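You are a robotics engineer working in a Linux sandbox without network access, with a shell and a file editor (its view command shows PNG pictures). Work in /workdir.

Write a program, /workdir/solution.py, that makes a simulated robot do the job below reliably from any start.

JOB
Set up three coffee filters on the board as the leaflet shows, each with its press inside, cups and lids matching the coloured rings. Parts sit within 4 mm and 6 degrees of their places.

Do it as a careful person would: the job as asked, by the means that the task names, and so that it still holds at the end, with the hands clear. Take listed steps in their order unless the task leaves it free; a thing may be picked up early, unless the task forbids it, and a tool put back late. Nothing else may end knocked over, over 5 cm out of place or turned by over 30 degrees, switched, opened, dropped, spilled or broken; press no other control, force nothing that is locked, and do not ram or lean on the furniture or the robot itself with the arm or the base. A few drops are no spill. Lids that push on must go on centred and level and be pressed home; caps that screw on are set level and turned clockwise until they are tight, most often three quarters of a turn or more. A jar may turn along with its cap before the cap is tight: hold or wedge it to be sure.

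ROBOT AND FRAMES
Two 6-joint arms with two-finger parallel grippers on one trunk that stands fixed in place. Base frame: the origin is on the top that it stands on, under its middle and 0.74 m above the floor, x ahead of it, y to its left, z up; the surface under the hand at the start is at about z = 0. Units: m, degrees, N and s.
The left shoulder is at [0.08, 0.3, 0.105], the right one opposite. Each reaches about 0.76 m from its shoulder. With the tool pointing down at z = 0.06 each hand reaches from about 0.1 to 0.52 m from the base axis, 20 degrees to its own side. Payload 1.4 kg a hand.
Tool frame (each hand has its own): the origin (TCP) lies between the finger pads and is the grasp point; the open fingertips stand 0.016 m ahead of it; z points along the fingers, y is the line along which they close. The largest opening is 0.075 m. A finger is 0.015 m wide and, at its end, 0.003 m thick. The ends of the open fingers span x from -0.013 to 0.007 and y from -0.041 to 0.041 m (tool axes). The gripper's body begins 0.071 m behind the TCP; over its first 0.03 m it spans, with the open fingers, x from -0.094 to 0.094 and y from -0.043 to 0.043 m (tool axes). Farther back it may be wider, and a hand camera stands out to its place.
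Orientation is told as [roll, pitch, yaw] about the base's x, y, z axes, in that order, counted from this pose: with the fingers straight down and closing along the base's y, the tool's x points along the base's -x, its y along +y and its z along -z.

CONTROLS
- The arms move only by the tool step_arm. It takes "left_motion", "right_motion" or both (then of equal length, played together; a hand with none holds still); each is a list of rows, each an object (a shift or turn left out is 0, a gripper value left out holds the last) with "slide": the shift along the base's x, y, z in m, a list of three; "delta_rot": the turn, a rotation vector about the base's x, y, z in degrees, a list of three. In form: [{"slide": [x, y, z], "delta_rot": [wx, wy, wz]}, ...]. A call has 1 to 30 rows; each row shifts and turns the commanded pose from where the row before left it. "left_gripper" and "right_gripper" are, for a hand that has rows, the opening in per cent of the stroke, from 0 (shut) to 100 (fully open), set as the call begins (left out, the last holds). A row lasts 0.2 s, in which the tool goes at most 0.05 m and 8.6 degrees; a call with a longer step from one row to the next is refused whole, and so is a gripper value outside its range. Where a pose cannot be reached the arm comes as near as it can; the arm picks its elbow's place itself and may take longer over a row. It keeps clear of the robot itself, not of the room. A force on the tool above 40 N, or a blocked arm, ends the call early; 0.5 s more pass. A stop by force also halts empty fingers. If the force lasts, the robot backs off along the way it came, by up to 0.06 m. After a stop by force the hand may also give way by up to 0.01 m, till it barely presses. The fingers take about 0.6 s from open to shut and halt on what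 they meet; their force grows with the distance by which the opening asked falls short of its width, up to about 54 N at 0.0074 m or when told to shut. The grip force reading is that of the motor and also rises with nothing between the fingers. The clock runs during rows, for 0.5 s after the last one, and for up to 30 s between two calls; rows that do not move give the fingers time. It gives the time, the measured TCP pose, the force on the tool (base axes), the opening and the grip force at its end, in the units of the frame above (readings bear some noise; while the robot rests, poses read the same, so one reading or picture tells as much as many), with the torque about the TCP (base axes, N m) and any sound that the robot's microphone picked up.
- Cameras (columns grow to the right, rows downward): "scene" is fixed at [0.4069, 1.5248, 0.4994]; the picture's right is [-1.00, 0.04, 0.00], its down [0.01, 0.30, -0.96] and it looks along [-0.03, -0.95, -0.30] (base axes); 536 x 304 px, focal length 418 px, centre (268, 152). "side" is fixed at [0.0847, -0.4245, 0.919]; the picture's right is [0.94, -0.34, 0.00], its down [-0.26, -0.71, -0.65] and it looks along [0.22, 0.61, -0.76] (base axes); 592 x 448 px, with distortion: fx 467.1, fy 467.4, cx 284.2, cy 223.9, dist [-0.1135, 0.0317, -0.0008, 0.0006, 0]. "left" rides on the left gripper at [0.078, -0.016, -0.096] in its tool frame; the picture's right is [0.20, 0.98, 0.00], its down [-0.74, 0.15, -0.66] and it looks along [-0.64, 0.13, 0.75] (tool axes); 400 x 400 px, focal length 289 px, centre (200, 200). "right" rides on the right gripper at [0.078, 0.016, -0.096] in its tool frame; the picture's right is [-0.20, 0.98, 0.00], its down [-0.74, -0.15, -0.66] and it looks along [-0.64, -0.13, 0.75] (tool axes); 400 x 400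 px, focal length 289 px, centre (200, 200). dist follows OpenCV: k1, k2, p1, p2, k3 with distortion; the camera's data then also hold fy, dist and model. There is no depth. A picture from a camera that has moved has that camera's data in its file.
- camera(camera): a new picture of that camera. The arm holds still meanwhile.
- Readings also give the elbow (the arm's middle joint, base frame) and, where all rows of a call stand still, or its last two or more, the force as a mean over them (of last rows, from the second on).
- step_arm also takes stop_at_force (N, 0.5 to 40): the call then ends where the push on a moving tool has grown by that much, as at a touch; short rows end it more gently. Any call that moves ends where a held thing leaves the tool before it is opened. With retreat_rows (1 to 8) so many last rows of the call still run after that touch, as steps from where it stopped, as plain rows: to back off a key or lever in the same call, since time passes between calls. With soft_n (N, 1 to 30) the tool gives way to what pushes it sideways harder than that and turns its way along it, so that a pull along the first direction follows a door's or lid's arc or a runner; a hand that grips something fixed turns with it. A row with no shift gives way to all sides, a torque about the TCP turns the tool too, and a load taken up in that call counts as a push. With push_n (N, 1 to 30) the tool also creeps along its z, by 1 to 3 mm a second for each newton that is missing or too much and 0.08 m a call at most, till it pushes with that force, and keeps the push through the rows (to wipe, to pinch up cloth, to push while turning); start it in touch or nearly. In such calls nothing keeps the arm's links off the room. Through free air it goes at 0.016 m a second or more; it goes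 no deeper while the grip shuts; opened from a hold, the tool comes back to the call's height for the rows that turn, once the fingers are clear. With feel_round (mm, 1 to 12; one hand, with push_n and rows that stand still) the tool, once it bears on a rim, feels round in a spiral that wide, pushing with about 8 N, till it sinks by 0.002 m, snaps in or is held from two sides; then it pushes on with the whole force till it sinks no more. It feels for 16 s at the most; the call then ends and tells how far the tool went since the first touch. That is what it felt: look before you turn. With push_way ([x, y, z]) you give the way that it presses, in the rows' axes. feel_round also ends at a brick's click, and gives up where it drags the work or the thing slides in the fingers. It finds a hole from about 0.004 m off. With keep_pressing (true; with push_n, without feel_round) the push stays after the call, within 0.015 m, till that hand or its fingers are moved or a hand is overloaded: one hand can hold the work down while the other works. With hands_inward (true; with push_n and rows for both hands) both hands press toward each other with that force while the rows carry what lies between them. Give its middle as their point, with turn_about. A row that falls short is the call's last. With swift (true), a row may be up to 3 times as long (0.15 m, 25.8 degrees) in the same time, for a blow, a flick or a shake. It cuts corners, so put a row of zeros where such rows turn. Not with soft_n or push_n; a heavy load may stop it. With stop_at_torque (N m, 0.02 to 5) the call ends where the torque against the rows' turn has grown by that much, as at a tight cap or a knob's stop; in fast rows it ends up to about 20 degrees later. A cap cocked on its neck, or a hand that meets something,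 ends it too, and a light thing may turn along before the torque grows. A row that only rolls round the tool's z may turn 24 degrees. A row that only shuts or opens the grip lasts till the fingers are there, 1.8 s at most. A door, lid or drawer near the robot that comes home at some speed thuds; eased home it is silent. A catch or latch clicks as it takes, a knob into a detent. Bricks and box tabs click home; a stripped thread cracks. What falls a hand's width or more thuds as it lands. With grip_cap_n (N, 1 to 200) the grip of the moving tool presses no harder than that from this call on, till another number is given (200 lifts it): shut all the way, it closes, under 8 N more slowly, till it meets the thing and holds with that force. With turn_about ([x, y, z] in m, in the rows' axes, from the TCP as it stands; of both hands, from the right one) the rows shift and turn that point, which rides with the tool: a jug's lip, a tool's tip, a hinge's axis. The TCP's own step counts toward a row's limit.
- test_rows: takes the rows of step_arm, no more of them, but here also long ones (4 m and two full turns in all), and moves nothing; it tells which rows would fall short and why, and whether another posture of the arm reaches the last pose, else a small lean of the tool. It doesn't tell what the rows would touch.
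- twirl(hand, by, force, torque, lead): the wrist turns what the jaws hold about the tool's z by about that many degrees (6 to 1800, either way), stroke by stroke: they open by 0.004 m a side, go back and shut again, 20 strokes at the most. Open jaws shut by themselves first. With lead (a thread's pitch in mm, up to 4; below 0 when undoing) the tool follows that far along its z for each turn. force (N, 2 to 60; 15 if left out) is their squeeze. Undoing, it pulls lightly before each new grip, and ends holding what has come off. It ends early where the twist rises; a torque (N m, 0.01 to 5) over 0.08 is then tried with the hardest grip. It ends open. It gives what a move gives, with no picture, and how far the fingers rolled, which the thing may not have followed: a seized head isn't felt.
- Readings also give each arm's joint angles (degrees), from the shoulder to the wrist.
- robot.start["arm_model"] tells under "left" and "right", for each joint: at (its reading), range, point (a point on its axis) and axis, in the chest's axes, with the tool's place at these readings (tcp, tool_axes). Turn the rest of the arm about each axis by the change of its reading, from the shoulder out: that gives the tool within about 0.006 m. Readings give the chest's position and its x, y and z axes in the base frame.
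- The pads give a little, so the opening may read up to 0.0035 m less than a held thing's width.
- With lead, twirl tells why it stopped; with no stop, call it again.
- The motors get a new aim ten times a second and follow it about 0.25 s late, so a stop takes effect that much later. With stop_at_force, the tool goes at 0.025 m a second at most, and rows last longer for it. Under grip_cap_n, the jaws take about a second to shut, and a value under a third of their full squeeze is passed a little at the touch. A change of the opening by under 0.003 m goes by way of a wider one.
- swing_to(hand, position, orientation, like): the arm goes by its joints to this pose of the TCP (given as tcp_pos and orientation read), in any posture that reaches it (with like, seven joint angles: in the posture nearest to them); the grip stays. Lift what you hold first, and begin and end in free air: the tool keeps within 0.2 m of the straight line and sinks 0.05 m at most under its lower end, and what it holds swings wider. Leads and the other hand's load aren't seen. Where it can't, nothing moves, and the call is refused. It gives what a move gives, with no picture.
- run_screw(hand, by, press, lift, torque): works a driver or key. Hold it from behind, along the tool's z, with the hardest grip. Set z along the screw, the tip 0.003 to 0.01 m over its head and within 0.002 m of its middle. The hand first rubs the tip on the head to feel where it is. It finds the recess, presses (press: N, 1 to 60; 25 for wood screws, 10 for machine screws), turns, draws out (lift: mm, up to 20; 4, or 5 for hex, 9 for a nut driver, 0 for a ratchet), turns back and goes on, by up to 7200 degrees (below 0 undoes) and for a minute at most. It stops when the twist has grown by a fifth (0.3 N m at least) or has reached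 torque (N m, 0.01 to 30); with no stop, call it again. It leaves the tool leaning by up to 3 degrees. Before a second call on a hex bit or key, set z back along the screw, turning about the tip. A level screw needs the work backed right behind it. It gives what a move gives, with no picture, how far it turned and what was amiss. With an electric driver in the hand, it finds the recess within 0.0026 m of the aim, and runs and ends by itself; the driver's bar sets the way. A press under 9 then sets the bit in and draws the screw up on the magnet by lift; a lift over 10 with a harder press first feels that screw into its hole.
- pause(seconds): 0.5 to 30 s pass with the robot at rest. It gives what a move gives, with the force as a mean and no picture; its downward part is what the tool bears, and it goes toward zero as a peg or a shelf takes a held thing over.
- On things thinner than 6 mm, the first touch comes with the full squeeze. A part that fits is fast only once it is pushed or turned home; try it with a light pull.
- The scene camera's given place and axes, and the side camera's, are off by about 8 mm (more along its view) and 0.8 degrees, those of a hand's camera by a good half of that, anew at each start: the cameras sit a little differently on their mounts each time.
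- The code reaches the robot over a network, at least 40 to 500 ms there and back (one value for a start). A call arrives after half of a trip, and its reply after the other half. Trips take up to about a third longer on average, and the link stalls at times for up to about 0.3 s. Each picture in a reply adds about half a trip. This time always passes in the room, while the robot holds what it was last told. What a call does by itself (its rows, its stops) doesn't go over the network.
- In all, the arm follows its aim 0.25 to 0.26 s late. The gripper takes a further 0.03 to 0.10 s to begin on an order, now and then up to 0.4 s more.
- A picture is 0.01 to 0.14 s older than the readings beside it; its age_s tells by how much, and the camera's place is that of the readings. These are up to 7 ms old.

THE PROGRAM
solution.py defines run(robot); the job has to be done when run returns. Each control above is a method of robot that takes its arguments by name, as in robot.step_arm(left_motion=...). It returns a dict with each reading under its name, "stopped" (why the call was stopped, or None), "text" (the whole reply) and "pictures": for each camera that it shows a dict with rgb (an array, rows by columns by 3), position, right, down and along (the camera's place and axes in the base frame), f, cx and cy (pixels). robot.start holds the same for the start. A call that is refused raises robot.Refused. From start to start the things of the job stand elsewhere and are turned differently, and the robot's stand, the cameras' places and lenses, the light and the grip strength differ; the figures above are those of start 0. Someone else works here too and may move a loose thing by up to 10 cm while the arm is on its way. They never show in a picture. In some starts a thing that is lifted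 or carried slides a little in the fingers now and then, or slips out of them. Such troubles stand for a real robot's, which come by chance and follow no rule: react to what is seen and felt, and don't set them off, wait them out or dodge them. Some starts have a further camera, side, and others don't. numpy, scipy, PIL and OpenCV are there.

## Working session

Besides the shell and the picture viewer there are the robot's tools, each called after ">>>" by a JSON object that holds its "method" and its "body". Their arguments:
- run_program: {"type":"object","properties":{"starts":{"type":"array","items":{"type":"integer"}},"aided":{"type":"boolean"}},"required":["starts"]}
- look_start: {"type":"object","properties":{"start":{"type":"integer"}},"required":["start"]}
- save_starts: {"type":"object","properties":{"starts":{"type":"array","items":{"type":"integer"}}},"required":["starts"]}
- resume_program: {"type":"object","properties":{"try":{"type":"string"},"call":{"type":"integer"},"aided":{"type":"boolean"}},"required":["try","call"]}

Start 0 reads:
time_s: 0.0
left_tcp_pos: [0.3965, 0.2959, 0.1148]
left_orientation: [-0.4, 1.0, 0.1]
left_wrist_force: [0.5, 0.1, 0.1]
left_wrist_torque: [0.01, -0.03, -0.02]
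left_gripper_width: 0.0752
left_grasp_force: 0.1
left_joint angles: [0.4, 25.3, 0.0, 76.0, 79.7, 89.6, 0.5]
left_elbow: [0.1939, 0.2987, 0.3438]
right_tcp_pos: [0.3979, -0.2958, 0.1201]
right_orientation: [0.4, 1.6, -0.1]
right_wrist_force: [0.6, 0.3, 0.5]
right_wrist_torque: [0.05, -0.01, -0.01]
right_gripper_width: 0.0753
right_grasp_force: 0.1
right_joint angles: [0.5, 26.2, 0.0, 73.5, 81.8, 89.6, 0.6]
right_elbow: [0.1979, -0.299, 0.3407]
chest position: [0.0, -0.0001, 0.105]
chest axes: [[1.0, 0.0, 0.0], [0.0, 1.0, 0.0], [0.0, 0.0, 1.0]]
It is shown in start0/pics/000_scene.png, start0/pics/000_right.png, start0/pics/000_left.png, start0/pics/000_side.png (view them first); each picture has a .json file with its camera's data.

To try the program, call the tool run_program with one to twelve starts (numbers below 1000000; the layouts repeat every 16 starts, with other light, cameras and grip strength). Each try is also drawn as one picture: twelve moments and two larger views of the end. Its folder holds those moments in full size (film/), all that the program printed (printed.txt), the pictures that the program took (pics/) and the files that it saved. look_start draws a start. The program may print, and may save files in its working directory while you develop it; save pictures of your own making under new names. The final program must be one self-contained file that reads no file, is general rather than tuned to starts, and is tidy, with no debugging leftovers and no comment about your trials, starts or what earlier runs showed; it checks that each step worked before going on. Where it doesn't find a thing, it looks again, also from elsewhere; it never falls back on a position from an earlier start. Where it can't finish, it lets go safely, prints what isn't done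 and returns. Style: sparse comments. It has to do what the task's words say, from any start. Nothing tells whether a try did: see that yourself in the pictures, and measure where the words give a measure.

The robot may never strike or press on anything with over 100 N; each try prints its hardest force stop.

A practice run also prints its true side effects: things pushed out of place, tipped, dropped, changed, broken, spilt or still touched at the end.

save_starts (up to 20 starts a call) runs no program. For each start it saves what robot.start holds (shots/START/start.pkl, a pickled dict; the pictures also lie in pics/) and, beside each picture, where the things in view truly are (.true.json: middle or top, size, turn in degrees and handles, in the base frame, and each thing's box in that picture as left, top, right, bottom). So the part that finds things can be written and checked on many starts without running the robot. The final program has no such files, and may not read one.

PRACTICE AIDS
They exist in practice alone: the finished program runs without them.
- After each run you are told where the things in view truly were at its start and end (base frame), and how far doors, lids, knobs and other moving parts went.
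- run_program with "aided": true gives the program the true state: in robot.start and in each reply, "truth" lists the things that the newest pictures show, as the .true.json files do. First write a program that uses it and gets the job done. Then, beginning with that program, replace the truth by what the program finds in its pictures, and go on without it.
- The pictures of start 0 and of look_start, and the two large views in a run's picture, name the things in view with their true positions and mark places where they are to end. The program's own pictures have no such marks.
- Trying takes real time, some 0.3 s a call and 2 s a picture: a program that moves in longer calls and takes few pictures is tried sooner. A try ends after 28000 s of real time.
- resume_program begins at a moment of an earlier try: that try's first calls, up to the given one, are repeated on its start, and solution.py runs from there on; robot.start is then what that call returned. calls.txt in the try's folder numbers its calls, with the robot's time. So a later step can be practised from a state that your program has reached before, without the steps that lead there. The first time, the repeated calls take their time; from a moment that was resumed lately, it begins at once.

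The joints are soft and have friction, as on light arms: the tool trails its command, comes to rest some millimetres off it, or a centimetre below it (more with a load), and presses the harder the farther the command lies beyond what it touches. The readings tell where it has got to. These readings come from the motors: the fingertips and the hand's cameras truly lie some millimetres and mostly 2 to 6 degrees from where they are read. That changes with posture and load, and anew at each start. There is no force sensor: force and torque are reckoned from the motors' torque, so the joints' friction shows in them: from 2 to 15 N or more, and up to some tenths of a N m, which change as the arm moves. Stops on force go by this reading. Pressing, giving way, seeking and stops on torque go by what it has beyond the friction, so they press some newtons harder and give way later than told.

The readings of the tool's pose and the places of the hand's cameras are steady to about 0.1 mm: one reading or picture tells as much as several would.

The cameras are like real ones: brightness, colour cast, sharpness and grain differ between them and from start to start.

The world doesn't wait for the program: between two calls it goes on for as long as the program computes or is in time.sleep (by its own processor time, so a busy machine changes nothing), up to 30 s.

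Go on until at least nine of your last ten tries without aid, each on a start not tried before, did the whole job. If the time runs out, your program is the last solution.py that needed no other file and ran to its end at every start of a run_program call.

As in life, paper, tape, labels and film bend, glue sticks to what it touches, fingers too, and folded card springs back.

```bash
cd /workdir; ls -laR . | head -50; cat start0/pics/*.json; nproc; free -g; python3 -V; pip list 2>/dev/null
```

```text
.:
total 16
drwxr-xr-x  4 agent agent 4096 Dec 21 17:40 .
drwxr-xr-x 22 root  root  4096 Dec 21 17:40 ..
drwxr-xr-x  2 agent agent 4096 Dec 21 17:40 pics
drwxr-xr-x  3 agent agent 4096 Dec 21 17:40 start0

./pics:
total 8
drwxr-xr-x 2 agent agent 4096 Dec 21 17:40 .
drwxr-xr-x 4 agent agent 4096 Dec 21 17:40 ..

./start0:
total 12
drwxr-xr-x 3 agent agent 4096 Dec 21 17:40 .
drwxr-xr-x 4 agent agent 4096 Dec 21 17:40 ..
drwxr-xr-x 2 agent agent 4096 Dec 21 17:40 pics

./start0/pics:
total 1028
drwxr-xr-x 2 agent agent   4096 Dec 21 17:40 .
drwxr-xr-x 3 agent agent   4096 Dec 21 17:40 ..
-rw-r--r-- 1 agent agent    197 Jan  1  1970 000_left.json
-rw-r--r-- 1 agent agent 206766 Jan  1  1970 000_left.png
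-rw-r--r-- 1 agent agent    200 Jan  1  1970 000_right.json
-rw-r--r-- 1 agent agent 171226 Jan  1  1970 000_right.png
-rw-r--r-- 1 agent agent    198 Jan  1  1970 000_scene.json
-rw-r--r-- 1 agent agent 241964 Jan  1  1970 000_scene.png
-rw-r--r-- 1 agent agent    277 Jan  1  1970 000_side.json
-rw-r--r-- 1 agent agent 398210 Jan  1  1970 000_side.png
{"position": [0.3197, 0.2813, 0.2134], "right": [-0.202, 0.9794, -0.003], "down": [0.7496, 0.1565, 0.6431], "along": [0.6303, 0.1277, -0.7658], "f": 289.3, "cx": 200.0, "cy": 200.0, "age_s": 0.048}{"position": [0.3225, -0.2792, 0.2188], "right": [0.2064, 0.9785, 0.0011], "down": [0.7549, -0.1599, 0.6361], "along": [0.6225, -0.1305, -0.7717], "f": 289.3, "cx": 200.0, "cy": 200.0, "age_s": 0.049}{"position": [0.4069, 1.5248, 0.4994], "right": [-0.9994, 0.0351, 0.0], "down": [0.0104, 0.2956, -0.9553], "along": [-0.0335, -0.9547, -0.2958], "f": 417.6, "cx": 268.0, "cy": 152.0, "age_s": 0.036}{"position": [0.0847, -0.4245, 0.919], "right": [0.9406, -0.3396, 0.0], "down": [-0.2571, -0.7121, -0.6533], "along": [0.2219, 0.6145, -0.7571], "f": 467.1, "cx": 284.2, "cy": 223.9, "fy": 467.4, "dist": [-0.1135, 0.0317, -0.0008, 0.0006, 0], "model": "radial", "age_s": 0.031}2
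               total        used        free      shared  buff/cache   available
Mem:               3           0           3           0           0           3
Swap:              0           0           0
Python 3.13.15
```

View /workdir/start0/pics/000_scene.png

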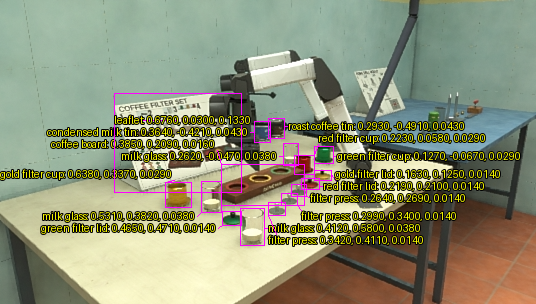

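View /workdir/start0/pics/000_right.png

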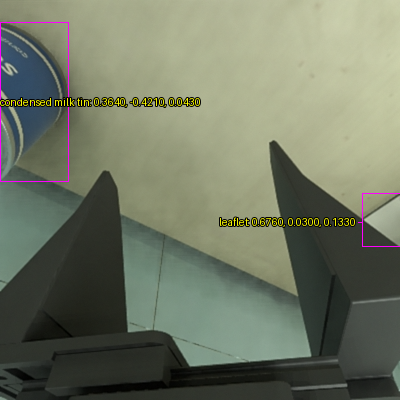

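View /workdir/start0/pics/000_left.png

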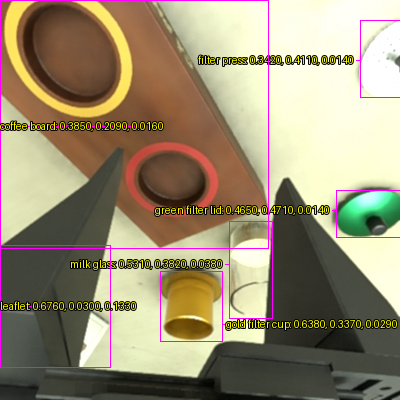

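View /workdir/start0/pics/000_side.png

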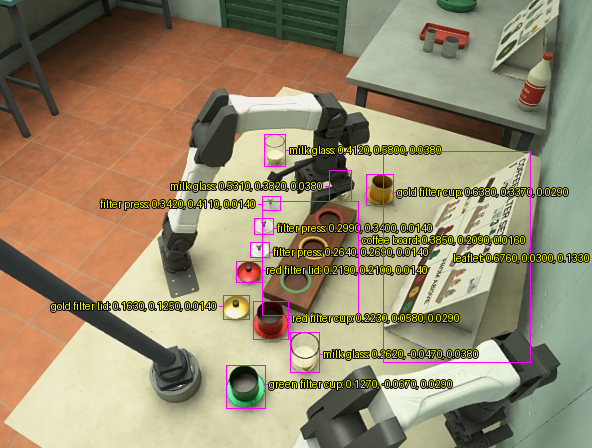

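>>> {"method": "save_starts", "body": {"starts": [0,1,2,3,4,5,6,7,8,9,10,11,12,13,14,15]}}

```text
shots/0: start.pkl, pics/000_scene.true.json, pics/000_right.true.json, pics/000_left.true.json, pics/000_side.true.json
shots/1: start.pkl, pics/000_scene.true.json, pics/000_right.true.json, pics/000_left.true.json, pics/000_side.true.json
shots/2: start.pkl, pics/000_scene.true.json, pics/000_right.true.json, pics/000_left.true.json, pics/000_side.true.json
shots/3: start.pkl, pics/000_scene.true.json, pics/000_right.true.json, pics/000_left.true.json, pics/000_side.true.json
shots/4: start.pkl, pics/000_scene.true.json, pics/000_right.true.json, pics/000_left.true.json, pics/000_side.true.json
shots/5: start.pkl, pics/000_scene.true.json, pics/000_right.true.json, pics/000_left.true.json, pics/000_side.true.json
shots/6: start.pkl, pics/000_scene.true.json, pics/000_right.true.json, pics/000_left.true.json, pics/000_side.true.json
shots/7: start.pkl, pics/000_scene.true.json, pics/000_right.true.json, pics/000_left.true.json, pics/000_side.true.json
shots/8: start.pkl, pics/000_scene.true.json, pics/000_right.true.json, pics/000_left.true.json, pics/000_side.true.json
shots/9: start.pkl, pics/000_scene.true.json, pics/000_right.true.json, pics/000_left.true.json, pics/000_side.true.json
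shots/10: start.pkl, pics/000_scene.true.json, pics/000_right.true.json, pics/000_left.true.json, pics/000_side.true.json
shots/11: start.pkl, pics/000_scene.true.json, pics/000_right.true.json, pics/000_left.true.json, pics/000_side.true.json
shots/12: start.pkl, pics/000_scene.true.json, pics/000_right.true.json, pics/000_left.true.json, pics/000_side.true.json
shots/13: start.pkl, pics/000_scene.true.json, pics/000_right.true.json, pics/000_left.true.json, pics/000_side.true.json
shots/14: start.pkl, pics/000_scene.true.json, pics/000_right.true.json, pics/000_left.true.json, pics/000_side.true.json
shots/15: start.pkl, pics/000_scene.true.json, pics/000_right.true.json, pics/000_left.true.json, pics/000_side.true.json
```

```bash
cd /workdir; ls shots/0 shots/0/pics; cat shots/0/pics/000_side.true.json; echo; python3 -c "
import pickle
d=pickle.load(open('shots/0/start.pkl','rb'))
for k,v in d.items():
    if k=='pictures':
        for c,p in v.items(): print(c,{a:(b.shape if hasattr(b,'shape') and a=='rgb' else b) for a,b in p.items()})
    else: print(k,repr(v))
"; python3 -c "
import numpy,scipy,cv2,PIL;print(numpy.__version__,scipy.__version__,cv2.__version__,PIL.__version__)"; python3 -c "import matplotlib" ; python3 -c "import torch"; python3 -c "import sklearn"; which gcc g++ cc; ls $(python3 -c "import site;print(site.getsitepackages()[0])")
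```

```text
shots/0:
pics
start.pkl

shots/0/pics:
000_left.json
000_left.png
000_left.true.json
000_right.json
000_right.png
000_right.true.json
000_scene.json
000_scene.png
000_scene.true.json
000_side.json
000_side.png
000_side.true.json
{"time_s": 0.0, "things": [{"name": "milk glass", "centre": [0.412, 0.58, 0.038], "size": [0.059, 0.059, 0.075], "yaw": -125.0, "tilt": 0, "foot_top_z": [0.0, 0.075], "box": [264, 134, 285, 166]}, {"name": "red filter cup", "centre": [0.223, 0.058, 0.029], "size": [0.078, 0.078, 0.058], "yaw": -134.0, "tilt": 0, "foot_top_z": [0.0, 0.058], "box": [253, 301, 288, 339]}, {"name": "filter press", "centre": [0.299, 0.34, 0.014], "size": [0.049, 0.049, 0.028], "yaw": -118.0, "tilt": 0, "foot_top_z": [0.0, 0.028], "box": [254, 218, 273, 234]}, {"name": "red filter lid", "centre": [0.219, 0.21, 0.014], "size": [0.06, 0.06, 0.028], "yaw": -133.0, "tilt": 0, "foot_top_z": [0.0, 0.028], "box": [236, 261, 262, 282]}, {"name": "milk glass", "centre": [0.262, -0.047, 0.038], "size": [0.059, 0.059, 0.075], "yaw": -143.0, "tilt": 0, "foot_top_z": [0.0, 0.075], "box": [290, 332, 319, 372]}, {"name": "gold filter cup", "centre": [0.638, 0.337, 0.029], "size": [0.078, 0.078, 0.058], "yaw": -161.0, "tilt": 0, "foot_top_z": [0.0, 0.058], "box": [366, 174, 393, 205]}, {"name": "filter press", "centre": [0.264, 0.269, 0.014], "size": [0.049, 0.049, 0.028], "yaw": -139.0, "tilt": 0, "foot_top_z": [0.0, 0.028], "box": [250, 242, 269, 257]}, {"name": "gold filter lid", "centre": [0.163, 0.125, 0.014], "size": [0.06, 0.06, 0.028], "yaw": -125.0, "tilt": 0, "foot_top_z": [0.0, 0.028], "box": [223, 295, 249, 319]}, {"name": "milk glass", "centre": [0.531, 0.382, 0.038], "size": [0.059, 0.059, 0.075], "yaw": -145.0, "tilt": 0, "foot_top_z": [0.0, 0.075], "box":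 [329, 170, 351, 201]}, {"name": "green filter cup", "centre": [0.127, -0.067, 0.029], "size": [0.078, 0.078, 0.058], "yaw": -144.0, "tilt": 0, "foot_top_z": [0.0, 0.058], "box": [226, 365, 265, 408]}, {"name": "filter press", "centre": [0.342, 0.411, 0.014], "size": [0.049, 0.049, 0.028], "yaw": -119.0, "tilt": 0, "foot_top_z": [0.0, 0.028], "box": [262, 196, 280, 210]}, {"name": "green filter lid", "centre": [0.465, 0.471, 0.014], "size": [0.06, 0.06, 0.028], "yaw": -138.0, "tilt": 0, "foot_top_z": [0.0, 0.028]}, {"name": "coffee board", "centre": [0.385, 0.209, 0.016], "size": [0.33, 0.112, 0.031], "yaw": -135.0, "tilt": 0, "foot_top_z": [0.0, 0.031], "box": [262, 201, 358, 315]}, {"name": "condensed milk tin", "centre": [0.364, -0.421, 0.043], "size": [0.074, 0.074, 0.085], "yaw": -117.0, "tilt": 0, "foot_top_z": [0.0, 0.085]}, {"name": "roast coffee tin", "centre": [0.293, -0.491, 0.043], "size": [0.074, 0.074, 0.085], "yaw": -113.0, "tilt": 0, "foot_top_z": [0.0, 0.085]}, {"name": "leaflet", "centre": [0.676, 0.03, 0.133], "size": [0.42, 0.193, 0.265], "yaw": -139.0, "tilt": 0, "foot_top_z": [0.0, 0.265], "box": [383, 151, 530, 362]}]}
stopped None
text 'time_s: 0.0\nleft_tcp_pos: [0.3965, 0.2959, 0.1148]\nleft_orientation: [-0.4, 1.0, 0.1]\nleft_wrist_force: [0.5, 0.1, 0.1]\nleft_wrist_torque: [0.01, -0.03, -0.02]\nleft_gripper_width: 0.0752\nleft_grasp_force: 0.1\nleft_joint angles: [0.4, 25.3, 0.0, 76.0, 79.7, 89.6, 0.5]\nleft_elbow: [0.1939, 0.2987, 0.3438]\nright_tcp_pos: [0.3979, -0.2958, 0.1201]\nright_orientation: [0.4, 1.6, -0.1]\nright_wrist_force: [0.6, 0.3, 0.5]\nright_wrist_torque: [0.05, -0.01, -0.01]\nright_gripper_width: 0.0753\nright_grasp_force: 0.1\nright_joint angles: [0.5, 26.2, 0.0, 73.5, 81.8, 89.6, 0.6]\nright_elbow: [0.1979, -0.299, 0.3407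]\nchest position: [0.0, -0.0001, 0.105]\nchest axes: [[1.0, 0.0, 0.0], [0.0, 1.0, 0.0], [0.0, 0.0, 1.0]]'
time_s 0.0
left_tcp_pos [0.3965, 0.2959, 0.1148]
left_orientation [-0.4, 1.0, 0.1]
left_wrist_force [0.5, 0.1, 0.1]
left_wrist_torque [0.01, -0.03, -0.02]
left_gripper_width 0.0752
left_grasp_force 0.1
left_joint angles [0.4, 25.3, 0.0, 76.0, 79.7, 89.6, 0.5]
left_elbow [0.1939, 0.2987, 0.3438]
right_tcp_pos [0.3979, -0.2958, 0.1201]
right_orientation [0.4, 1.6, -0.1]
right_wrist_force [0.6, 0.3, 0.5]
right_wrist_torque [0.05, -0.01, -0.01]
right_gripper_width 0.0753
right_grasp_force 0.1
right_joint angles [0.5, 26.2, 0.0, 73.5, 81.8, 89.6, 0.6]
right_elbow [0.1979, -0.299, 0.3407]
chest position [0.0, -0.0001, 0.105]
chest axes [[1.0, 0.0, 0.0], [0.0, 1.0, 0.0], [0.0, 0.0, 1.0]]
scene {'position': array([0.4069, 1.5248, 0.4994]), 'right': array([-0.9994,  0.0351,  0.    ]), 'down': array([ 0.0104,  0.2956, -0.9553]), 'along': array([-0.0335, -0.9547, -0.2958]), 'f': 417.6, 'cx': 268.0, 'cy': 152.0, 'age_s': 0.036, 'rgb': (304, 536, 3)}
right {'position': array([ 0.3225, -0.2792,  0.2188]), 'right': array([0.2064, 0.9785, 0.0011]), 'down': array([ 0.7549, -0.1599,  0.6361]), 'along': array([ 0.6225, -0.1305, -0.7717]), 'f': 289.3, 'cx': 200.0, 'cy': 200.0, 'age_s': 0.049, 'rgb': (400, 400, 3)}
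left {'position': array([0.3197, 0.2813, 0.2134]), 'right': array([-0.202 ,  0.9794, -0.003 ]), 'down': array([0.7496, 0.1565, 0.6431]), 'along': array([ 0.6303,  0.1277, -0.7658]), 'f': 289.3, 'cx': 200.0, 'cy': 200.0, 'age_s': 0.048, 'rgb': (400, 400, 3)}
side {'position': array([ 0.0847, -0.4245,  0.919 ]), 'right': array([ 0.9406, -0.3396,  0.    ]), 'down': array([-0.2571, -0.7121, -0.6533]), 'along': array([ 0.2219,  0.6145, -0.7571]), 'f': 467.1, 'cx': 284.2, 'cy': 223.9, 'fy': 467.4, 'dist': array([-0.1135,  0.0317, -0.0008,  0.0006,  0.    ]), 'model': 'radial', 'age_s': 0.031, 'rgb': (448, 592, 3)}
arm_model {'left': {'at': [0.44, 25.32, 0.0, 76.04, 79.67, 89.63, 0.52], 'range': [[-148.0, 173.0], [-88.0, 118.0], [0.0, 0.0], [2.0, 175.0], [-88.0, 88.0], [2.0, 178.0], [-118.0, 118.0]], 'point': [[0.06, 0.3, -0.0409], [0.08, 0.2998, 0.0], [0.08, 0.2998, 0.0], [0.1929, 0.2989, 0.2387], [0.4449, 0.297, 0.2493], [0.4831, 0.2967, 0.1746], [0.443, 0.2968, 0.14]], 'axis': [[0.0, 0.0, -1.0], [0.0078, 1.0, 0.0], [0.0, 0.0, 0.0], [0.0078, 1.0, 0.0], [0.0078, 1.0, 0.0], [0.9998, -0.0078, -0.0179], [0.0179, 0.0064, 0.9998]], 'slides': [False, False, False, False, False, False, False], 'tcp': [0.3966, 0.2959, 0.0098], 'tool_axes': [[-0.9998, -0.0013, 0.018], [-0.0014, 1.0, -0.0063], [-0.0179, -0.0064, -0.9998]]}, 'right': {'at': [0.47, 26.25, 0.0, 73.54, 81.78, 89.6, 0.55], 'range': [[-148.0, 173.0], [-88.0, 118.0], [0.0, 0.0], [2.0, 175.0], [-88.0, 88.0], [2.0, 178.0], [-118.0, 118.0]], 'point': [[0.06, -0.3, -0.0409], [0.08, -0.2998, 0.0], [0.08, -0.2998, 0.0], [0.1968, -0.2989, 0.2368], [0.4484, -0.2968, 0.2543], [0.4858, -0.2965, 0.1792], [0.4454, -0.2966, 0.145]], 'axis': [[0.0, 0.0, 1.0], [-0.0082, 1.0, 0.0], [0.0, 0.0, 0.0], [-0.0082, 1.0, 0.0], [-0.0082, 1.0, 0.0], [-0.9996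, -0.0082, 0.0274], [-0.0275, 0.0067, -0.9996]], 'slides': [False, False, False, False, False, False, False], 'tcp': [0.3978, -0.2956, 0.0153], 'tool_axes': [[-0.9996, 0.0014, 0.0275], [0.0016, 1.0, 0.0067], [-0.0275, 0.0067, -0.9996]]}}
2.3.5 1.16.1 4.12.0 12.3.0
OpenGL
PIL
__pycache__
absl
absl_py-2.2.2.dist-info
etils
etils-1.12.0.dist-info
fsspec
fsspec-2024.12.0.dist-info
glfw
glfw-2.10.0.dist-info
importlib_resources
importlib_resources-6.4.4.dist-info
mujoco
mujoco-3.10.0.dist-info
mujoco.libs
numpy
numpy-2.3.5.dist-info
numpy.libs
pillow-12.3.0.dist-info
pillow.libs
pyopengl-3.1.10.dist-info
scipy
scipy-1.16.1.dist-info
scipy.libs
typing_extensions-4.15.0.dist-info
typing_extensions.py
zipp
zipp-3.21.0.dist-infoTraceback (most recent call last):
  File "<string>", line 1, in <module>
    import matplotlib
ModuleNotFoundError: No module named 'matplotlib'
Traceback (most recent call last):
  File "<string>", line 1, in <module>
    import torch
ModuleNotFoundError: No module named 'torch'
Traceback (most recent call last):
  File "<string>", line 1, in <module>
    import sklearn
ModuleNotFoundError: No module named 'sklearn'
which: no gcc in (/usr/local/sbin:/usr/local/bin:/usr/sbin:/usr/bin:/sbin:/bin)
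which: no g++ in (/usr/local/sbin:/usr/local/bin:/usr/sbin:/usr/bin:/sbin:/bin)
which: no cc in (/usr/local/sbin:/usr/local/bin:/usr/sbin:/usr/bin:/sbin:/bin)
```

```bash
cd /workdir; mkdir -p view; cat > mont.py <<'E'
import pickle,numpy as np,cv2,json,glob
from PIL import Image
for cam in ['scene','side','left','right']:
    ims=[]
    for s in range(16):
        d=pickle.load(open(f'shots/{s}/start.pkl','rb'))
        if cam in d['pictures']:
            p=d['pictures'][cam]
            im=p['rgb'].copy()
            if cam in('scene','side'): print(s,cam,im.shape,p['position'],p['along'],p['f'],p.get('dist'))
            cv2.putText(im,str(s),(5,20),0,0.7,(255,0,0),2)
            ims.append(im)
    H=max(i.shape[0] for i in ims);W=max(i.shape[1] for i in ims)
    n=4 if cam in('left','right') else 3
    for part in range(0,len(ims),n*(4 if n==4 else 3)):
        sub=ims[part:part+n*(4 if n==4 else 3)]
        M=np.zeros((H*((len(sub)+n-1)//n),W*n,3),np.uint8)
        for k,i in enumerate(sub): M[(k//n)*H:(k//n)*H+i.shape[0],(k%n)*W:(k%n)*W+i.shape[1]]=i
        Image.fromarray(M).save(f'view/m_{cam}_{part}.png')
E
python3 mont.py; ls view
python3 - <<'E'
import json,glob,pickle
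for s in range(16):
    T={}
    for f in glob.glob(f'/workdir/shots/{s}/pics/*.true.json'):
        for t in json.load(open(f))['things']: T[(t['name'],tuple(t['centre']))]=t
    d=pickle.load(open(f'/workdir/shots/{s}/start.pkl','rb'))
    print('---',s,d['left_tcp_pos'],d['right_tcp_pos'],d['chest position'])
    for k in sorted(T): print('  ',k[0],k[1],T[k]['size'],T[k]['yaw'],T[k]['tilt'])
E
```

```text
0 scene (304, 536, 3) [0.4069 1.5248 0.4994] [-0.0335 -0.9547 -0.2958] 417.6 None
1 scene (304, 536, 3) [0.6243 1.0551 0.4978] [-0.2329 -0.8926 -0.3861] 417.6 None
2 scene (304, 536, 3) [-0.7639 -0.3467  0.6832] [ 0.7806  0.4634 -0.4195] 417.6 None
3 scene (304, 536, 3) [0.7205 1.122  0.4044] [-0.3899 -0.864  -0.3185] 417.6 None
4 scene (304, 536, 3) [0.707  1.0994 0.571 ] [-0.314  -0.8268 -0.4667] 417.6 None
5 scene (304, 536, 3) [-0.4595  0.1749  0.4185] [ 0.8637 -0.3869 -0.323 ] 417.6 None
6 scene (304, 536, 3) [ 0.9088 -1.3146  0.6876] [-0.3894  0.789  -0.4752] 417.6 None
7 scene (304, 536, 3) [0.7952 1.0974 0.3931] [-0.4639 -0.841  -0.2784] 417.6 None
8 scene (304, 536, 3) [0.7508 1.1204 0.4321] [-0.3896 -0.859  -0.3321] 417.6 None
9 scene (304, 536, 3) [ 1.0237 -0.882   0.4996] [-0.6503  0.6343 -0.4181] 416.9 None
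10 scene (304, 536, 3) [ 0.8827 -1.4571  0.6118] [-0.428   0.8259 -0.3671] 417.6 None
11 scene (304, 536, 3) [ 0.7513 -1.1173  0.337 ] [-0.4523  0.8653 -0.2161] 417.6 None
12 scene (304, 536, 3) [0.655  1.1258 0.323 ] [-0.2392 -0.9461 -0.2181] 417.6 None
13 scene (304, 536, 3) [ 0.7809 -1.0311  0.3624] [-0.4969  0.8188 -0.2874] 417.6 None
14 scene (304, 536, 3) [-0.3766 -0.3172  0.5576] [ 0.7095  0.5102 -0.4861] 405.6 None
15 scene (304, 536, 3) [-0.9214  0.3792  0.4551] [ 0.9587 -0.0979 -0.2669] 417.6 None
0 side (448, 592, 3) [ 0.0847 -0.4245  0.919 ] [ 0.2219  0.6145 -0.7571] 467.1 [-0.1135  0.0317 -0.0008  0.0006  0.    ]
1 side (448, 592, 3) [-0.1621 -0.3037  0.8186] [ 0.4722  0.4744 -0.7429] 470.6 [-0.1135  0.0317 -0.0008  0.0006  0.    ]
2 side (448, 592, 3) [0.8959 1.9901 1.4462] [-0.2674 -0.7693 -0.5803] 561.2 [-0.1135  0.0317 -0.0008  0.0006  0.    ]
3 side (448, 592, 3) [0.4872 1.6734 1.1385] [-0.0946 -0.8092 -0.5799] 561.2 [-0.1135  0.0317 -0.0008  0.0006  0.    ]
4 side (448, 592, 3) [-0.034  -0.3556  0.8445] [ 0.3537  0.6041 -0.7141] 514.8 [-0.1135  0.0317 -0.0008  0.0006  0.    ]
5 side (448, 592, 3) [ 0.3097 -0.9423  0.8449] [ 0.0131  0.6875 -0.726 ] 441.5 [-0.1135  0.0317 -0.0008  0.0006  0.    ]
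6 side (448, 592, 3) [-0.3157  0.6169  0.8756] [ 0.5293 -0.6109 -0.5888] 561.2 [-0.1135  0.0317 -0.0008  0.0006  0.    ]
7 side (448, 592, 3) [0.7176 1.1613 1.0834] [-0.2844 -0.6592 -0.6961] 561.2 [-0.1135  0.0317 -0.0008  0.0006  0.    ]
8 side (448, 592, 3) [-0.0962 -0.4471  0.7049] [ 0.3538  0.7036 -0.6163] 524.7 [-0.1135  0.0317 -0.0008  0.0006  0.    ]
9 side (448, 592, 3) [ 0.648  -0.9878  1.2351] [-0.2225  0.5082 -0.832 ] 561.2 [-0.1135  0.0317 -0.0008  0.0006  0.    ]
10 side (448, 592, 3) [ 0.5237 -1.0853  1.2798] [-0.1647  0.519  -0.8388] 561.2 [-0.1135  0.0317 -0.0008  0.0006  0.    ]
11 side (448, 592, 3) [ 0.7057 -0.8025  0.9056] [-0.3485  0.5088 -0.7872] 462.3 [-0.1135  0.0317 -0.0008  0.0006  0.    ]
12 side (448, 592, 3) [-0.2349 -0.1977  0.7823] [ 0.6021  0.3777 -0.7034] 468.3 [-0.1135  0.0317 -0.0008  0.0006  0.    ]
13 side (448, 592, 3) [ 0.765  -1.5717  1.118 ] [-0.2818  0.7483 -0.6006] 561.2 [-0.1135  0.0317 -0.0008  0.0006  0.    ]
14 side (448, 592, 3) [-0.4825 -0.6565  1.4063] [ 0.4675  0.4727 -0.747 ] 561.2 [-0.1135  0.0317 -0.0008  0.0006  0.    ]
15 side (448, 592, 3) [0.5281 1.0577 1.1737] [-0.1183 -0.6026 -0.7893] 553.3 [-0.1135  0.0317 -0.0008  0.0006  0.    ]
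m_left_0.png
m_right_0.png
m_scene_0.png
m_scene_9.png
m_side_0.png
m_side_9.png
--- 0 [0.3965, 0.2959, 0.1148] [0.3979, -0.2958, 0.1201] [0.0, -0.0001, 0.105]
   coffee board (0.385, 0.209, 0.016) [0.33, 0.112, 0.031] -135.0 0
   condensed milk tin (0.364, -0.421, 0.043) [0.074, 0.074, 0.085] -117.0 0
   filter press (0.264, 0.269, 0.014) [0.049, 0.049, 0.028] -139.0 0
   filter press (0.299, 0.34, 0.014) [0.049, 0.049, 0.028] -118.0 0
   filter press (0.342, 0.411, 0.014) [0.049, 0.049, 0.028] -119.0 0
   gold filter cup (0.638, 0.337, 0.029) [0.078, 0.078, 0.058] -161.0 0
   gold filter lid (0.163, 0.125, 0.014) [0.06, 0.06, 0.028] -125.0 0
   green filter cup (0.127, -0.067, 0.029) [0.078, 0.078, 0.058] -144.0 0
   green filter lid (0.465, 0.471, 0.014) [0.06, 0.06, 0.028] -138.0 0
   leaflet (0.676, 0.03, 0.133) [0.42, 0.193, 0.265] -139.0 0
   milk glass (0.262, -0.047, 0.038) [0.059, 0.059, 0.075] -143.0 0
   milk glass (0.412, 0.58, 0.038) [0.059, 0.059, 0.075] -125.0 0
   milk glass (0.531, 0.382, 0.038) [0.059, 0.059, 0.075] -145.0 0
   red filter cup (0.223, 0.058, 0.029) [0.078, 0.078, 0.058] -134.0 0
   red filter lid (0.219, 0.21, 0.014) [0.06, 0.06, 0.028] -133.0 0
   roast coffee tin (0.293, -0.491, 0.043) [0.074, 0.074, 0.085] -113.0 0
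--- 1 [0.1883, 0.6284, 0.1075] [0.3978, -0.2957, 0.1217] [0.0001, -0.0, 0.1049]
   coffee board (0.385, 0.138, 0.016) [0.33, 0.112, 0.031] -135.0 0
   condensed milk tin (0.364, -0.491, 0.043) [0.074, 0.074, 0.085] -117.0 0
   filter press (0.268, 0.205, 0.014) [0.049, 0.049, 0.028] -150.0 0
   filter press (0.319, 0.268, 0.014) [0.049, 0.049, 0.028] -140.0 0
   filter press (0.376, 0.324, 0.014) [0.049, 0.049, 0.028] -132.0 0
   gold filter cup (0.637, 0.399, 0.029) [0.078, 0.078, 0.058] -157.0 0
   gold filter lid (0.18, 0.004, 0.014) [0.06, 0.06, 0.028] -135.0 0
   green filter cup (0.177, -0.133, 0.029) [0.078, 0.078, 0.058] -146.0 0
   green filter lid (0.499, 0.394, 0.014) [0.06, 0.06, 0.028] -138.0 0
   leaflet (0.658, -0.048, 0.133) [0.42, 0.193, 0.265] -123.0 0
   milk glass (0.278, -0.069, 0.038) [0.059, 0.059, 0.075] -146.0 0
   milk glass (0.394, 0.479, 0.038) [0.059, 0.059, 0.075] -167.0 0
   milk glass (0.58, 0.281, 0.038) [0.059, 0.059, 0.075] -164.0 0
   red filter cup (0.054, 0.132, 0.029) [0.078, 0.078, 0.058] -148.0 0
   red filter lid (0.206, 0.144, 0.014) [0.06, 0.06, 0.028] -161.0 0
   roast coffee tin (0.293, -0.562, 0.043) [0.074, 0.074, 0.085] -113.0 0
--- 2 [0.3975, 0.2961, 0.1265] [0.3989, -0.2981, 0.1299] [-0.0001, 0.0001, 0.105]
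   coffee board (0.385, 0.209, 0.016) [0.33, 0.112, 0.031] -135.0 0
   condensed milk tin (0.364, -0.421, 0.043) [0.074, 0.074, 0.085] -117.0 0
   filter press (0.288, 0.27, 0.014) [0.049, 0.049, 0.028] -137.0 0
   filter press (0.305, 0.351, 0.014) [0.049, 0.049, 0.028] -143.0 0
   filter press (0.382, 0.378, 0.014) [0.049, 0.049, 0.028] -121.0 0
   gold filter cup (0.542, 0.495, 0.029) [0.078, 0.078, 0.058] -117.0 0
   gold filter lid (0.106, 0.175, 0.014) [0.06, 0.06, 0.028] -140.0 0
   green filter cup (0.143, -0.065, 0.029) [0.078, 0.078, 0.058] -139.0 0
   green filter lid (0.441, 0.435, 0.014) [0.06, 0.06, 0.028] -142.0 0
   leaflet (0.566, -0.049, 0.133) [0.42, 0.193, 0.265] -136.0 0
   milk glass (0.256, 0.006, 0.038) [0.059, 0.059, 0.075] -138.0 0
   milk glass (0.345, 0.504, 0.038) [0.059, 0.059, 0.075] -164.0 0
   milk glass (0.556, 0.359, 0.038) [0.059, 0.059, 0.075] -142.0 0
   red filter cup (0.073, 0.067, 0.029) [0.078, 0.078, 0.058] -137.0 0
   red filter lid (0.181, 0.229, 0.014) [0.06, 0.06, 0.028] -121.0 0
   roast coffee tin (0.293, -0.491, 0.043) [0.074, 0.074, 0.085] -113.0 0
--- 3 [0.3961, 0.2961, 0.1153] [0.3967, -0.2962, 0.1211] [0.0001, -0.0002, 0.1052]
   coffee board (0.385, 0.209, 0.016) [0.33, 0.112, 0.031] -135.0 0
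   condensed milk tin (0.364, -0.421, 0.043) [0.074, 0.074, 0.085] -117.0 0
   filter press (0.286, 0.249, 0.014) [0.049, 0.049, 0.028] -139.0 0
   filter press (0.29, 0.397, 0.014) [0.049, 0.049, 0.028] -114.0 0
   filter press (0.329, 0.314, 0.014) [0.049, 0.049, 0.028] -143.0 0
   gold filter cup (0.604, 0.509, 0.029) [0.078, 0.078, 0.058] -119.0 0
   gold filter lid (0.142, 0.136, 0.014) [0.06, 0.06, 0.028] -141.0 0
   green filter cup (0.146, -0.052, 0.029) [0.078, 0.078, 0.058] -141.0 0
   green filter lid (0.451, 0.45, 0.014) [0.06, 0.06, 0.028] -142.0 0
   leaflet (0.633, -0.011, 0.133) [0.42, 0.193, 0.265] -137.0 0
   milk glass (0.298, -0.024, 0.038) [0.059, 0.059, 0.075] -132.0 0
   milk glass (0.481, 0.548, 0.038) [0.059, 0.059, 0.075] -163.0 0
   milk glass (0.556, 0.354, 0.038) [0.059, 0.059, 0.075] -123.0 0
   red filter cup (0.046, 0.097, 0.029) [0.078, 0.078, 0.058] -129.0 0
   red filter lid (0.184, 0.234, 0.014) [0.06, 0.06, 0.028] -158.0 0
   roast coffee tin (0.293, -0.491, 0.043) [0.074, 0.074, 0.085] -113.0 0
--- 4 [0.3945, 0.2965, 0.1187] [0.3966, -0.2962, 0.124] [-0.0001, -0.0, 0.1049]
   coffee board (0.385, 0.209, 0.016) [0.33, 0.112, 0.031] -135.0 0
   condensed milk tin (0.364, -0.421, 0.043) [0.074, 0.074, 0.085] -117.0 0
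   filter press (0.295, 0.261, 0.014) [0.049, 0.049, 0.028] -130.0 0
   filter press (0.319, 0.335, 0.014) [0.049, 0.049, 0.028] -138.0 0
   filter press (0.395, 0.372, 0.014) [0.049, 0.049, 0.028] -125.0 0
   gold filter cup (0.713, 0.384, 0.029) [0.078, 0.078, 0.058] -169.0 0
   gold filter lid (0.113, 0.111, 0.014) [0.06, 0.06, 0.028] -125.0 0
   green filter cup (0.295, -0.057, 0.029) [0.078, 0.078, 0.058] -131.0 0
   green filter lid (0.345, 0.447, 0.014) [0.06, 0.06, 0.028] -121.0 0
   leaflet (0.663, -0.006, 0.133) [0.42, 0.193, 0.265] -137.0 0
   milk glass (0.226, 0.018, 0.038) [0.059, 0.059, 0.075] -129.0 0
   milk glass (0.478, 0.529, 0.038) [0.059, 0.059, 0.075] -141.0 0
   milk glass (0.572, 0.232, 0.038) [0.059, 0.059, 0.075] -115.0 0
   red filter cup (0.052, 0.148, 0.029) [0.078, 0.078, 0.058] -116.0 0
   red filter lid (0.206, 0.22, 0.014) [0.06, 0.06, 0.028] -114.0 0
--- 5 [0.3849, 0.2217, 0.1418] [0.1889, -0.628, 0.1186] [0.0001, 0.0002, 0.1048]
   coffee board (0.428, -0.18, 0.016) [0.33, 0.112, 0.031] -45.0 0
   filter press (0.224, -0.219, 0.014) [0.049, 0.049, 0.028] -24.0 0
   filter press (0.286, -0.265, 0.014) [0.049, 0.049, 0.028] -38.0 0
   filter press (0.386, -0.287, 0.014) [0.049, 0.049, 0.028] -41.0 0
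   gold filter cup (0.135, 0.044, 0.029) [0.078, 0.078, 0.058] -37.0 0
   gold filter lid (0.474, -0.416, 0.014) [0.06, 0.06, 0.028] -50.0 0
   green filter cup (0.699, -0.427, 0.029) [0.078, 0.078, 0.058] -34.0 0
   green filter lid (0.198, -0.048, 0.014) [0.06, 0.06, 0.028] -48.0 0
   leaflet (0.571, 0.152, 0.133) [0.42, 0.193, 0.265] -58.0 0
   milk glass (0.088, -0.127, 0.038) [0.059, 0.059, 0.075] -41.0 0
   milk glass (0.292, -0.004, 0.038) [0.059, 0.059, 0.075] -29.0 0
   milk glass (0.603, -0.322, 0.038) [0.059, 0.059, 0.075] -66.0 0
   red filter cup (0.555, -0.509, 0.029) [0.078, 0.078, 0.058] -13.0 0
   red filter lid (0.36, -0.375, 0.014) [0.06, 0.06, 0.028] -27.0 0
--- 6 [0.3931, 0.2961, 0.1158] [0.3973, -0.2961, 0.1208] [-0.0001, -0.0, 0.105]
   coffee board (0.428, -0.18, 0.016) [0.33, 0.112, 0.031] -45.0 0
   filter press (0.256, -0.268, 0.014) [0.049, 0.049, 0.028] -52.0 0
   filter press (0.322, -0.225, 0.014) [0.049, 0.049, 0.028] -48.0 0
   filter press (0.362, -0.284, 0.014) [0.049, 0.049, 0.028] -59.0 0
   gold filter cup (0.144, 0.061, 0.029) [0.078, 0.078, 0.058] -26.0 0
   gold filter lid (0.316, -0.425, 0.014) [0.06, 0.06, 0.028] -71.0 0
   green filter cup (0.702, -0.442, 0.029) [0.078, 0.078, 0.058] -20.0 0
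   green filter lid (0.168, -0.207, 0.014) [0.06, 0.06, 0.028] -14.0 0
   leaflet (0.59, 0.04, 0.133) [0.42, 0.193, 0.265] -27.0 0
   milk glass (0.112, -0.048, 0.038) [0.059, 0.059, 0.075] -47.0 0
   milk glass (0.238, -0.024, 0.038) [0.059, 0.059, 0.075] -43.0 0
   milk glass (0.63, -0.3, 0.038) [0.059, 0.059, 0.075] -41.0 0
   red filter cup (0.611, -0.51, 0.029) [0.078, 0.078, 0.058] -38.0 0
   red filter lid (0.431, -0.361, 0.014) [0.06, 0.06, 0.028] -39.0 0
--- 7 [0.1887, 0.6278, 0.1132] [0.3969, -0.2964, 0.1212] [-0.0001, -0.0, 0.1049]
   condensed milk tin (0.364, -0.421, 0.043) [0.074, 0.074, 0.085] -117.0 0
   filter press (0.243, 0.284, 0.014) [0.049, 0.049, 0.028] -121.0 0
   filter press (0.295, 0.34, 0.014) [0.049, 0.049, 0.028] -132.0 0
   filter press (0.337, 0.423, 0.014) [0.049, 0.049, 0.028] -159.0 0
   gold filter cup (0.671, 0.448, 0.029) [0.078, 0.078, 0.058] -100.0 0
   gold filter lid (0.137, 0.15, 0.014) [0.06, 0.06, 0.028] -137.0 0
   green filter cup (0.184, -0.097, 0.029) [0.078, 0.078, 0.058] -166.0 0
   green filter lid (0.406, 0.495, 0.014) [0.06, 0.06, 0.028] -146.0 0
   leaflet (0.641, 0.005, 0.133) [0.42, 0.193, 0.265] -137.0 0
   milk glass (0.212, 0.045, 0.038) [0.059, 0.059, 0.075] -124.0 0
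   milk glass (0.489, 0.541, 0.038) [0.059, 0.059, 0.075] -111.0 0
   milk glass (0.576, 0.358, 0.038) [0.059, 0.059, 0.075] -111.0 0
   red filter cup (0.097, 0.062, 0.029) [0.078, 0.078, 0.058] -127.0 0
   red filter lid (0.182, 0.234, 0.014) [0.06, 0.06, 0.028] -132.0 0
   roast coffee tin (0.293, -0.491, 0.043) [0.074, 0.074, 0.085] -113.0 0
--- 8 [0.3962, 0.2956, 0.1151] [0.3975, -0.296, 0.1207] [-0.0001, -0.0001, 0.105]
   coffee board (0.385, 0.209, 0.016) [0.33, 0.112, 0.031] -135.0 0
   condensed milk tin (0.364, -0.421, 0.043) [0.074, 0.074, 0.085] -117.0 0
   filter press (0.262, 0.303, 0.014) [0.049, 0.049, 0.028] -159.0 0
   filter press (0.349, 0.325, 0.014) [0.049, 0.049, 0.028] -129.0 0
   filter press (0.383, 0.399, 0.014) [0.049, 0.049, 0.028] -138.0 0
   gold filter cup (0.704, 0.417, 0.029) [0.078, 0.078, 0.058] -121.0 0
   gold filter lid (0.183, 0.095, 0.014) [0.06, 0.06, 0.028] -131.0 0
   green filter cup (0.177, -0.052, 0.029) [0.078, 0.078, 0.058] -116.0 0
   green filter lid (0.463, 0.447, 0.014) [0.06, 0.06, 0.028] -137.0 0
   leaflet (0.584, 0.044, 0.133) [0.42, 0.193, 0.265] -128.0 0
   milk glass (0.246, 0.043, 0.038) [0.059, 0.059, 0.075] -142.0 0
   milk glass (0.474, 0.548, 0.038) [0.059, 0.059, 0.075] -143.0 0
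   milk glass (0.524, 0.382, 0.038) [0.059, 0.059, 0.075] -140.0 0
   red filter cup (0.03, 0.148, 0.029) [0.078, 0.078, 0.058] -117.0 0
   red filter lid (0.192, 0.23, 0.014) [0.06, 0.06, 0.028] -132.0 0
   roast coffee tin (0.293, -0.491, 0.043) [0.074, 0.074, 0.085] -113.0 0
--- 9 [0.2987, 0.243, 0.1237] [0.1599, -0.542, 0.125] [0.0001, -0.0, 0.1049]
   filter press (0.259, -0.196, 0.014) [0.049, 0.049, 0.028] -58.0 0
   filter press (0.318, -0.252, 0.014) [0.049, 0.049, 0.028] -48.0 0
   filter press (0.38, -0.299, 0.014) [0.049, 0.049, 0.028] -51.0 0
   gold filter cup (0.156, 0.051, 0.029) [0.078, 0.078, 0.058] -42.0 0
   gold filter lid (0.422, -0.469, 0.014) [0.06, 0.06, 0.028] -72.0 0
   green filter cup (0.698, -0.424, 0.029) [0.078, 0.078, 0.058] -62.0 0
   green filter lid (0.183, -0.094, 0.014) [0.06, 0.06, 0.028] -79.0 0
   leaflet (0.572, 0.14, 0.133) [0.42, 0.193, 0.265] -30.0 0
   milk glass (0.104, -0.165, 0.038) [0.059, 0.059, 0.075] -58.0 0
   milk glass (0.281, 0.009, 0.038) [0.059, 0.059, 0.075] -30.0 0
   milk glass (0.618, -0.324, 0.038) [0.059, 0.059, 0.075] -55.0 0
   red filter cup (0.52, -0.53, 0.029) [0.078, 0.078, 0.058] -34.0 0
   red filter lid (0.297, -0.351, 0.014) [0.06, 0.06, 0.028] -22.0 0
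--- 10 [0.3039, 0.2964, 0.1393] [0.1877, -0.628, 0.119] [-0.0001, 0.0001, 0.105]
   coffee board (0.357, -0.251, 0.016) [0.33, 0.112, 0.031] -45.0 0
   filter press (0.17, -0.25, 0.014) [0.049, 0.049, 0.028] -39.0 0
   filter press (0.214, -0.347, 0.014) [0.049, 0.049, 0.028] -34.0 0
   filter press (0.255, -0.291, 0.014) [0.049, 0.049, 0.028] -46.0 0
   gold filter cup (0.13, 0.057, 0.029) [0.078, 0.078, 0.058] -52.0 0
   gold filter lid (0.483, -0.457, 0.014) [0.06, 0.06, 0.028] -58.0 0
   green filter cup (0.563, -0.575, 0.029) [0.078, 0.078, 0.058] -52.0 0
   green filter lid (0.151, -0.145, 0.014) [0.06, 0.06, 0.028] -30.0 0
   leaflet (0.572, 0.031, 0.133) [0.42, 0.193, 0.265] -44.0 0
   milk glass (0.054, -0.095, 0.038) [0.059, 0.059, 0.075] -41.0 0
   milk glass (0.219, -0.062, 0.038) [0.059, 0.059, 0.075] -24.0 0
   milk glass (0.572, -0.36, 0.038) [0.059, 0.059, 0.075] -7.0 0
   red filter cup (0.435, -0.625, 0.029) [0.078, 0.078, 0.058] -73.0 0
   red filter lid (0.273, -0.437, 0.014) [0.06, 0.06, 0.028] -37.0 0
--- 11 [0.3963, 0.2962, 0.1184] [0.1887, -0.6281, 0.1192] [-0.0001, -0.0001, 0.1048]
   filter press (0.171, -0.206, 0.014) [0.049, 0.049, 0.028] -43.0 0
   filter press (0.237, -0.239, 0.014) [0.049, 0.049, 0.028] -47.0 0
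   filter press (0.277, -0.296, 0.014) [0.049, 0.049, 0.028] -42.0 0
   gold filter cup (0.124, 0.057, 0.029) [0.078, 0.078, 0.058] -36.0 0
   gold filter lid (0.378, -0.445, 0.014) [0.06, 0.06, 0.028] -31.0 0
   green filter cup (0.635, -0.436, 0.029) [0.078, 0.078, 0.058] -76.0 0
   green filter lid (0.11, -0.135, 0.014) [0.06, 0.06, 0.028] -69.0 0
   leaflet (0.527, 0.027, 0.133) [0.42, 0.193, 0.265] -25.0 0
   milk glass (0.016, -0.106, 0.038) [0.059, 0.059, 0.075] -50.0 0
   milk glass (0.222, 0.021, 0.038) [0.059, 0.059, 0.075] -46.0 0
   milk glass (0.545, -0.303, 0.038) [0.059, 0.059, 0.075] -32.0 0
   red filter cup (0.517, -0.5, 0.029) [0.078, 0.078, 0.058] -62.0 0
   red filter lid (0.318, -0.374, 0.014) [0.06, 0.06, 0.028] -68.0 0
--- 12 [0.3972, 0.2965, 0.1151] [0.397, -0.2959, 0.1207] [0.0001, -0.0, 0.1051]
   coffee board (0.421, 0.173, 0.016) [0.33, 0.112, 0.031] -135.0 0
   condensed milk tin (0.4, -0.456, 0.043) [0.074, 0.074, 0.085] -117.0 0
   filter press (0.315, 0.226, 0.014) [0.049, 0.049, 0.028] -121.0 0
   filter press (0.353, 0.311, 0.014) [0.049, 0.049, 0.028] -163.0 0
   filter press (0.428, 0.346, 0.014) [0.049, 0.049, 0.028] -125.0 0
   gold filter cup (0.749, 0.373, 0.029) [0.078, 0.078, 0.058] -136.0 0
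   gold filter lid (0.194, 0.07, 0.014) [0.06, 0.06, 0.028] -148.0 0
   green filter cup (0.153, -0.038, 0.029) [0.078, 0.078, 0.058] -100.0 0
   green filter lid (0.583, 0.397, 0.014) [0.06, 0.06, 0.028] -121.0 0
   leaflet (0.654, -0.133, 0.133) [0.42, 0.193, 0.265] -134.0 0
   milk glass (0.348, -0.066, 0.038) [0.059, 0.059, 0.075] -97.0 0
   milk glass (0.523, 0.512, 0.038) [0.059, 0.059, 0.075] -167.0 0
   milk glass (0.621, 0.282, 0.038) [0.059, 0.059, 0.075] -126.0 0
   red filter cup (0.051, 0.142, 0.029) [0.078, 0.078, 0.058] -117.0 0
   red filter lid (0.228, 0.179, 0.014) [0.06, 0.06, 0.028] -132.0 0
   roast coffee tin (0.329, -0.527, 0.043) [0.074, 0.074, 0.085] -113.0 0
--- 13 [0.3982, 0.296, 0.1208] [0.3979, -0.2956, 0.1164] [0.0002, -0.0001, 0.105]
   coffee board (0.357, -0.18, 0.016) [0.33, 0.112, 0.031] -45.0 0
   filter press (0.181, -0.172, 0.014) [0.049, 0.049, 0.028] -43.0 0
   filter press (0.244, -0.251, 0.014) [0.049, 0.049, 0.028] -53.0 0
   filter press (0.312, -0.298, 0.014) [0.049, 0.049, 0.028] -50.0 0
   gold filter cup (0.117, 0.091, 0.029) [0.078, 0.078, 0.058] -23.0 0
   gold filter lid (0.43, -0.441, 0.014) [0.06, 0.06, 0.028] -40.0 0
   green filter cup (0.648, -0.397, 0.029) [0.078, 0.078, 0.058] -56.0 0
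   green filter lid (0.111, -0.094, 0.014) [0.06, 0.06, 0.028] -43.0 0
   leaflet (0.608, 0.019, 0.133) [0.42, 0.193, 0.265] -45.0 0
   milk glass (0.063, -0.155, 0.038) [0.059, 0.059, 0.075] -31.0 0
   milk glass (0.192, 0.004, 0.038) [0.059, 0.059, 0.075] -46.0 0
   milk glass (0.551, -0.334, 0.038) [0.059, 0.059, 0.075] -45.0 0
   red filter cup (0.509, -0.531, 0.029) [0.078, 0.078, 0.058] -47.0 0
   red filter lid (0.369, -0.346, 0.014) [0.06, 0.06, 0.028] -45.0 0
--- 14 [0.3965, 0.296, 0.1292] [0.3035, -0.2966, 0.1278] [0.0001, 0.0, 0.1051]
   coffee board (0.385, 0.138, 0.016) [0.33, 0.112, 0.031] -135.0 0
   condensed milk tin (0.364, -0.491, 0.043) [0.074, 0.074, 0.085] -117.0 0
   filter press (0.261, 0.2, 0.014) [0.049, 0.049, 0.028] -142.0 0
   filter press (0.295, 0.325, 0.014) [0.049, 0.049, 0.028] -158.0 0
   filter press (0.333, 0.247, 0.014) [0.049, 0.049, 0.028] -131.0 0
   gold filter cup (0.655, 0.345, 0.029) [0.078, 0.078, 0.058] -139.0 0
   gold filter lid (0.123, 0.036, 0.014) [0.06, 0.06, 0.028] -168.0 0
   green filter cup (0.137, -0.119, 0.029) [0.078, 0.078, 0.058] -128.0 0
   green filter lid (0.45, 0.374, 0.014) [0.06, 0.06, 0.028] -141.0 0
   leaflet (0.58, -0.054, 0.133) [0.42, 0.193, 0.265] -125.0 0
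   milk glass (0.244, -0.048, 0.038) [0.059, 0.059, 0.075] -131.0 0
   milk glass (0.474, 0.488, 0.038) [0.059, 0.059, 0.075] -153.0 0
   milk glass (0.547, 0.298, 0.038) [0.059, 0.059, 0.075] -143.0 0
   red filter cup (0.084, 0.15, 0.029) [0.078, 0.078, 0.058] -132.0 0
   red filter lid (0.211, 0.126, 0.014) [0.06, 0.06, 0.028] -157.0 0
   roast coffee tin (0.293, -0.562, 0.043) [0.074, 0.074, 0.085] -113.0 0
--- 15 [0.3969, 0.2959, 0.127] [0.397, -0.2959, 0.1249] [0.0, -0.0001, 0.105]
   coffee board (0.385, 0.209, 0.016) [0.33, 0.112, 0.031] -135.0 0
   condensed milk tin (0.364, -0.421, 0.043) [0.074, 0.074, 0.085] -117.0 0
   filter press (0.249, 0.305, 0.014) [0.049, 0.049, 0.028] -134.0 0
   filter press (0.316, 0.346, 0.014) [0.049, 0.049, 0.028] -146.0 0
   filter press (0.378, 0.396, 0.014) [0.049, 0.049, 0.028] -122.0 0
   gold filter cup (0.637, 0.32, 0.029) [0.078, 0.078, 0.058] -108.0 0
   gold filter lid (0.141, 0.09, 0.014) [0.06, 0.06, 0.028] -146.0 0
   green filter cup (0.212, -0.126, 0.029) [0.078, 0.078, 0.058] -132.0 0
   green filter lid (0.449, 0.442, 0.014) [0.06, 0.06, 0.028] -142.0 0
   leaflet (0.637, -0.002, 0.133) [0.42, 0.193, 0.265] -148.0 0
   milk glass (0.269, -0.005, 0.038) [0.059, 0.059, 0.075] -158.0 0
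   milk glass (0.497, 0.513, 0.038) [0.059, 0.059, 0.075] -145.0 0
   milk glass (0.536, 0.371, 0.038) [0.059, 0.059, 0.075] -147.0 0
   red filter cup (0.016, 0.174, 0.029) [0.078, 0.078, 0.058] -139.0 0
   red filter lid (0.215, 0.19, 0.014) [0.06, 0.06, 0.028] -131.0 0
   roast coffee tin (0.293, -0.491, 0.043) [0.074, 0.074, 0.085] -113.0 0
```

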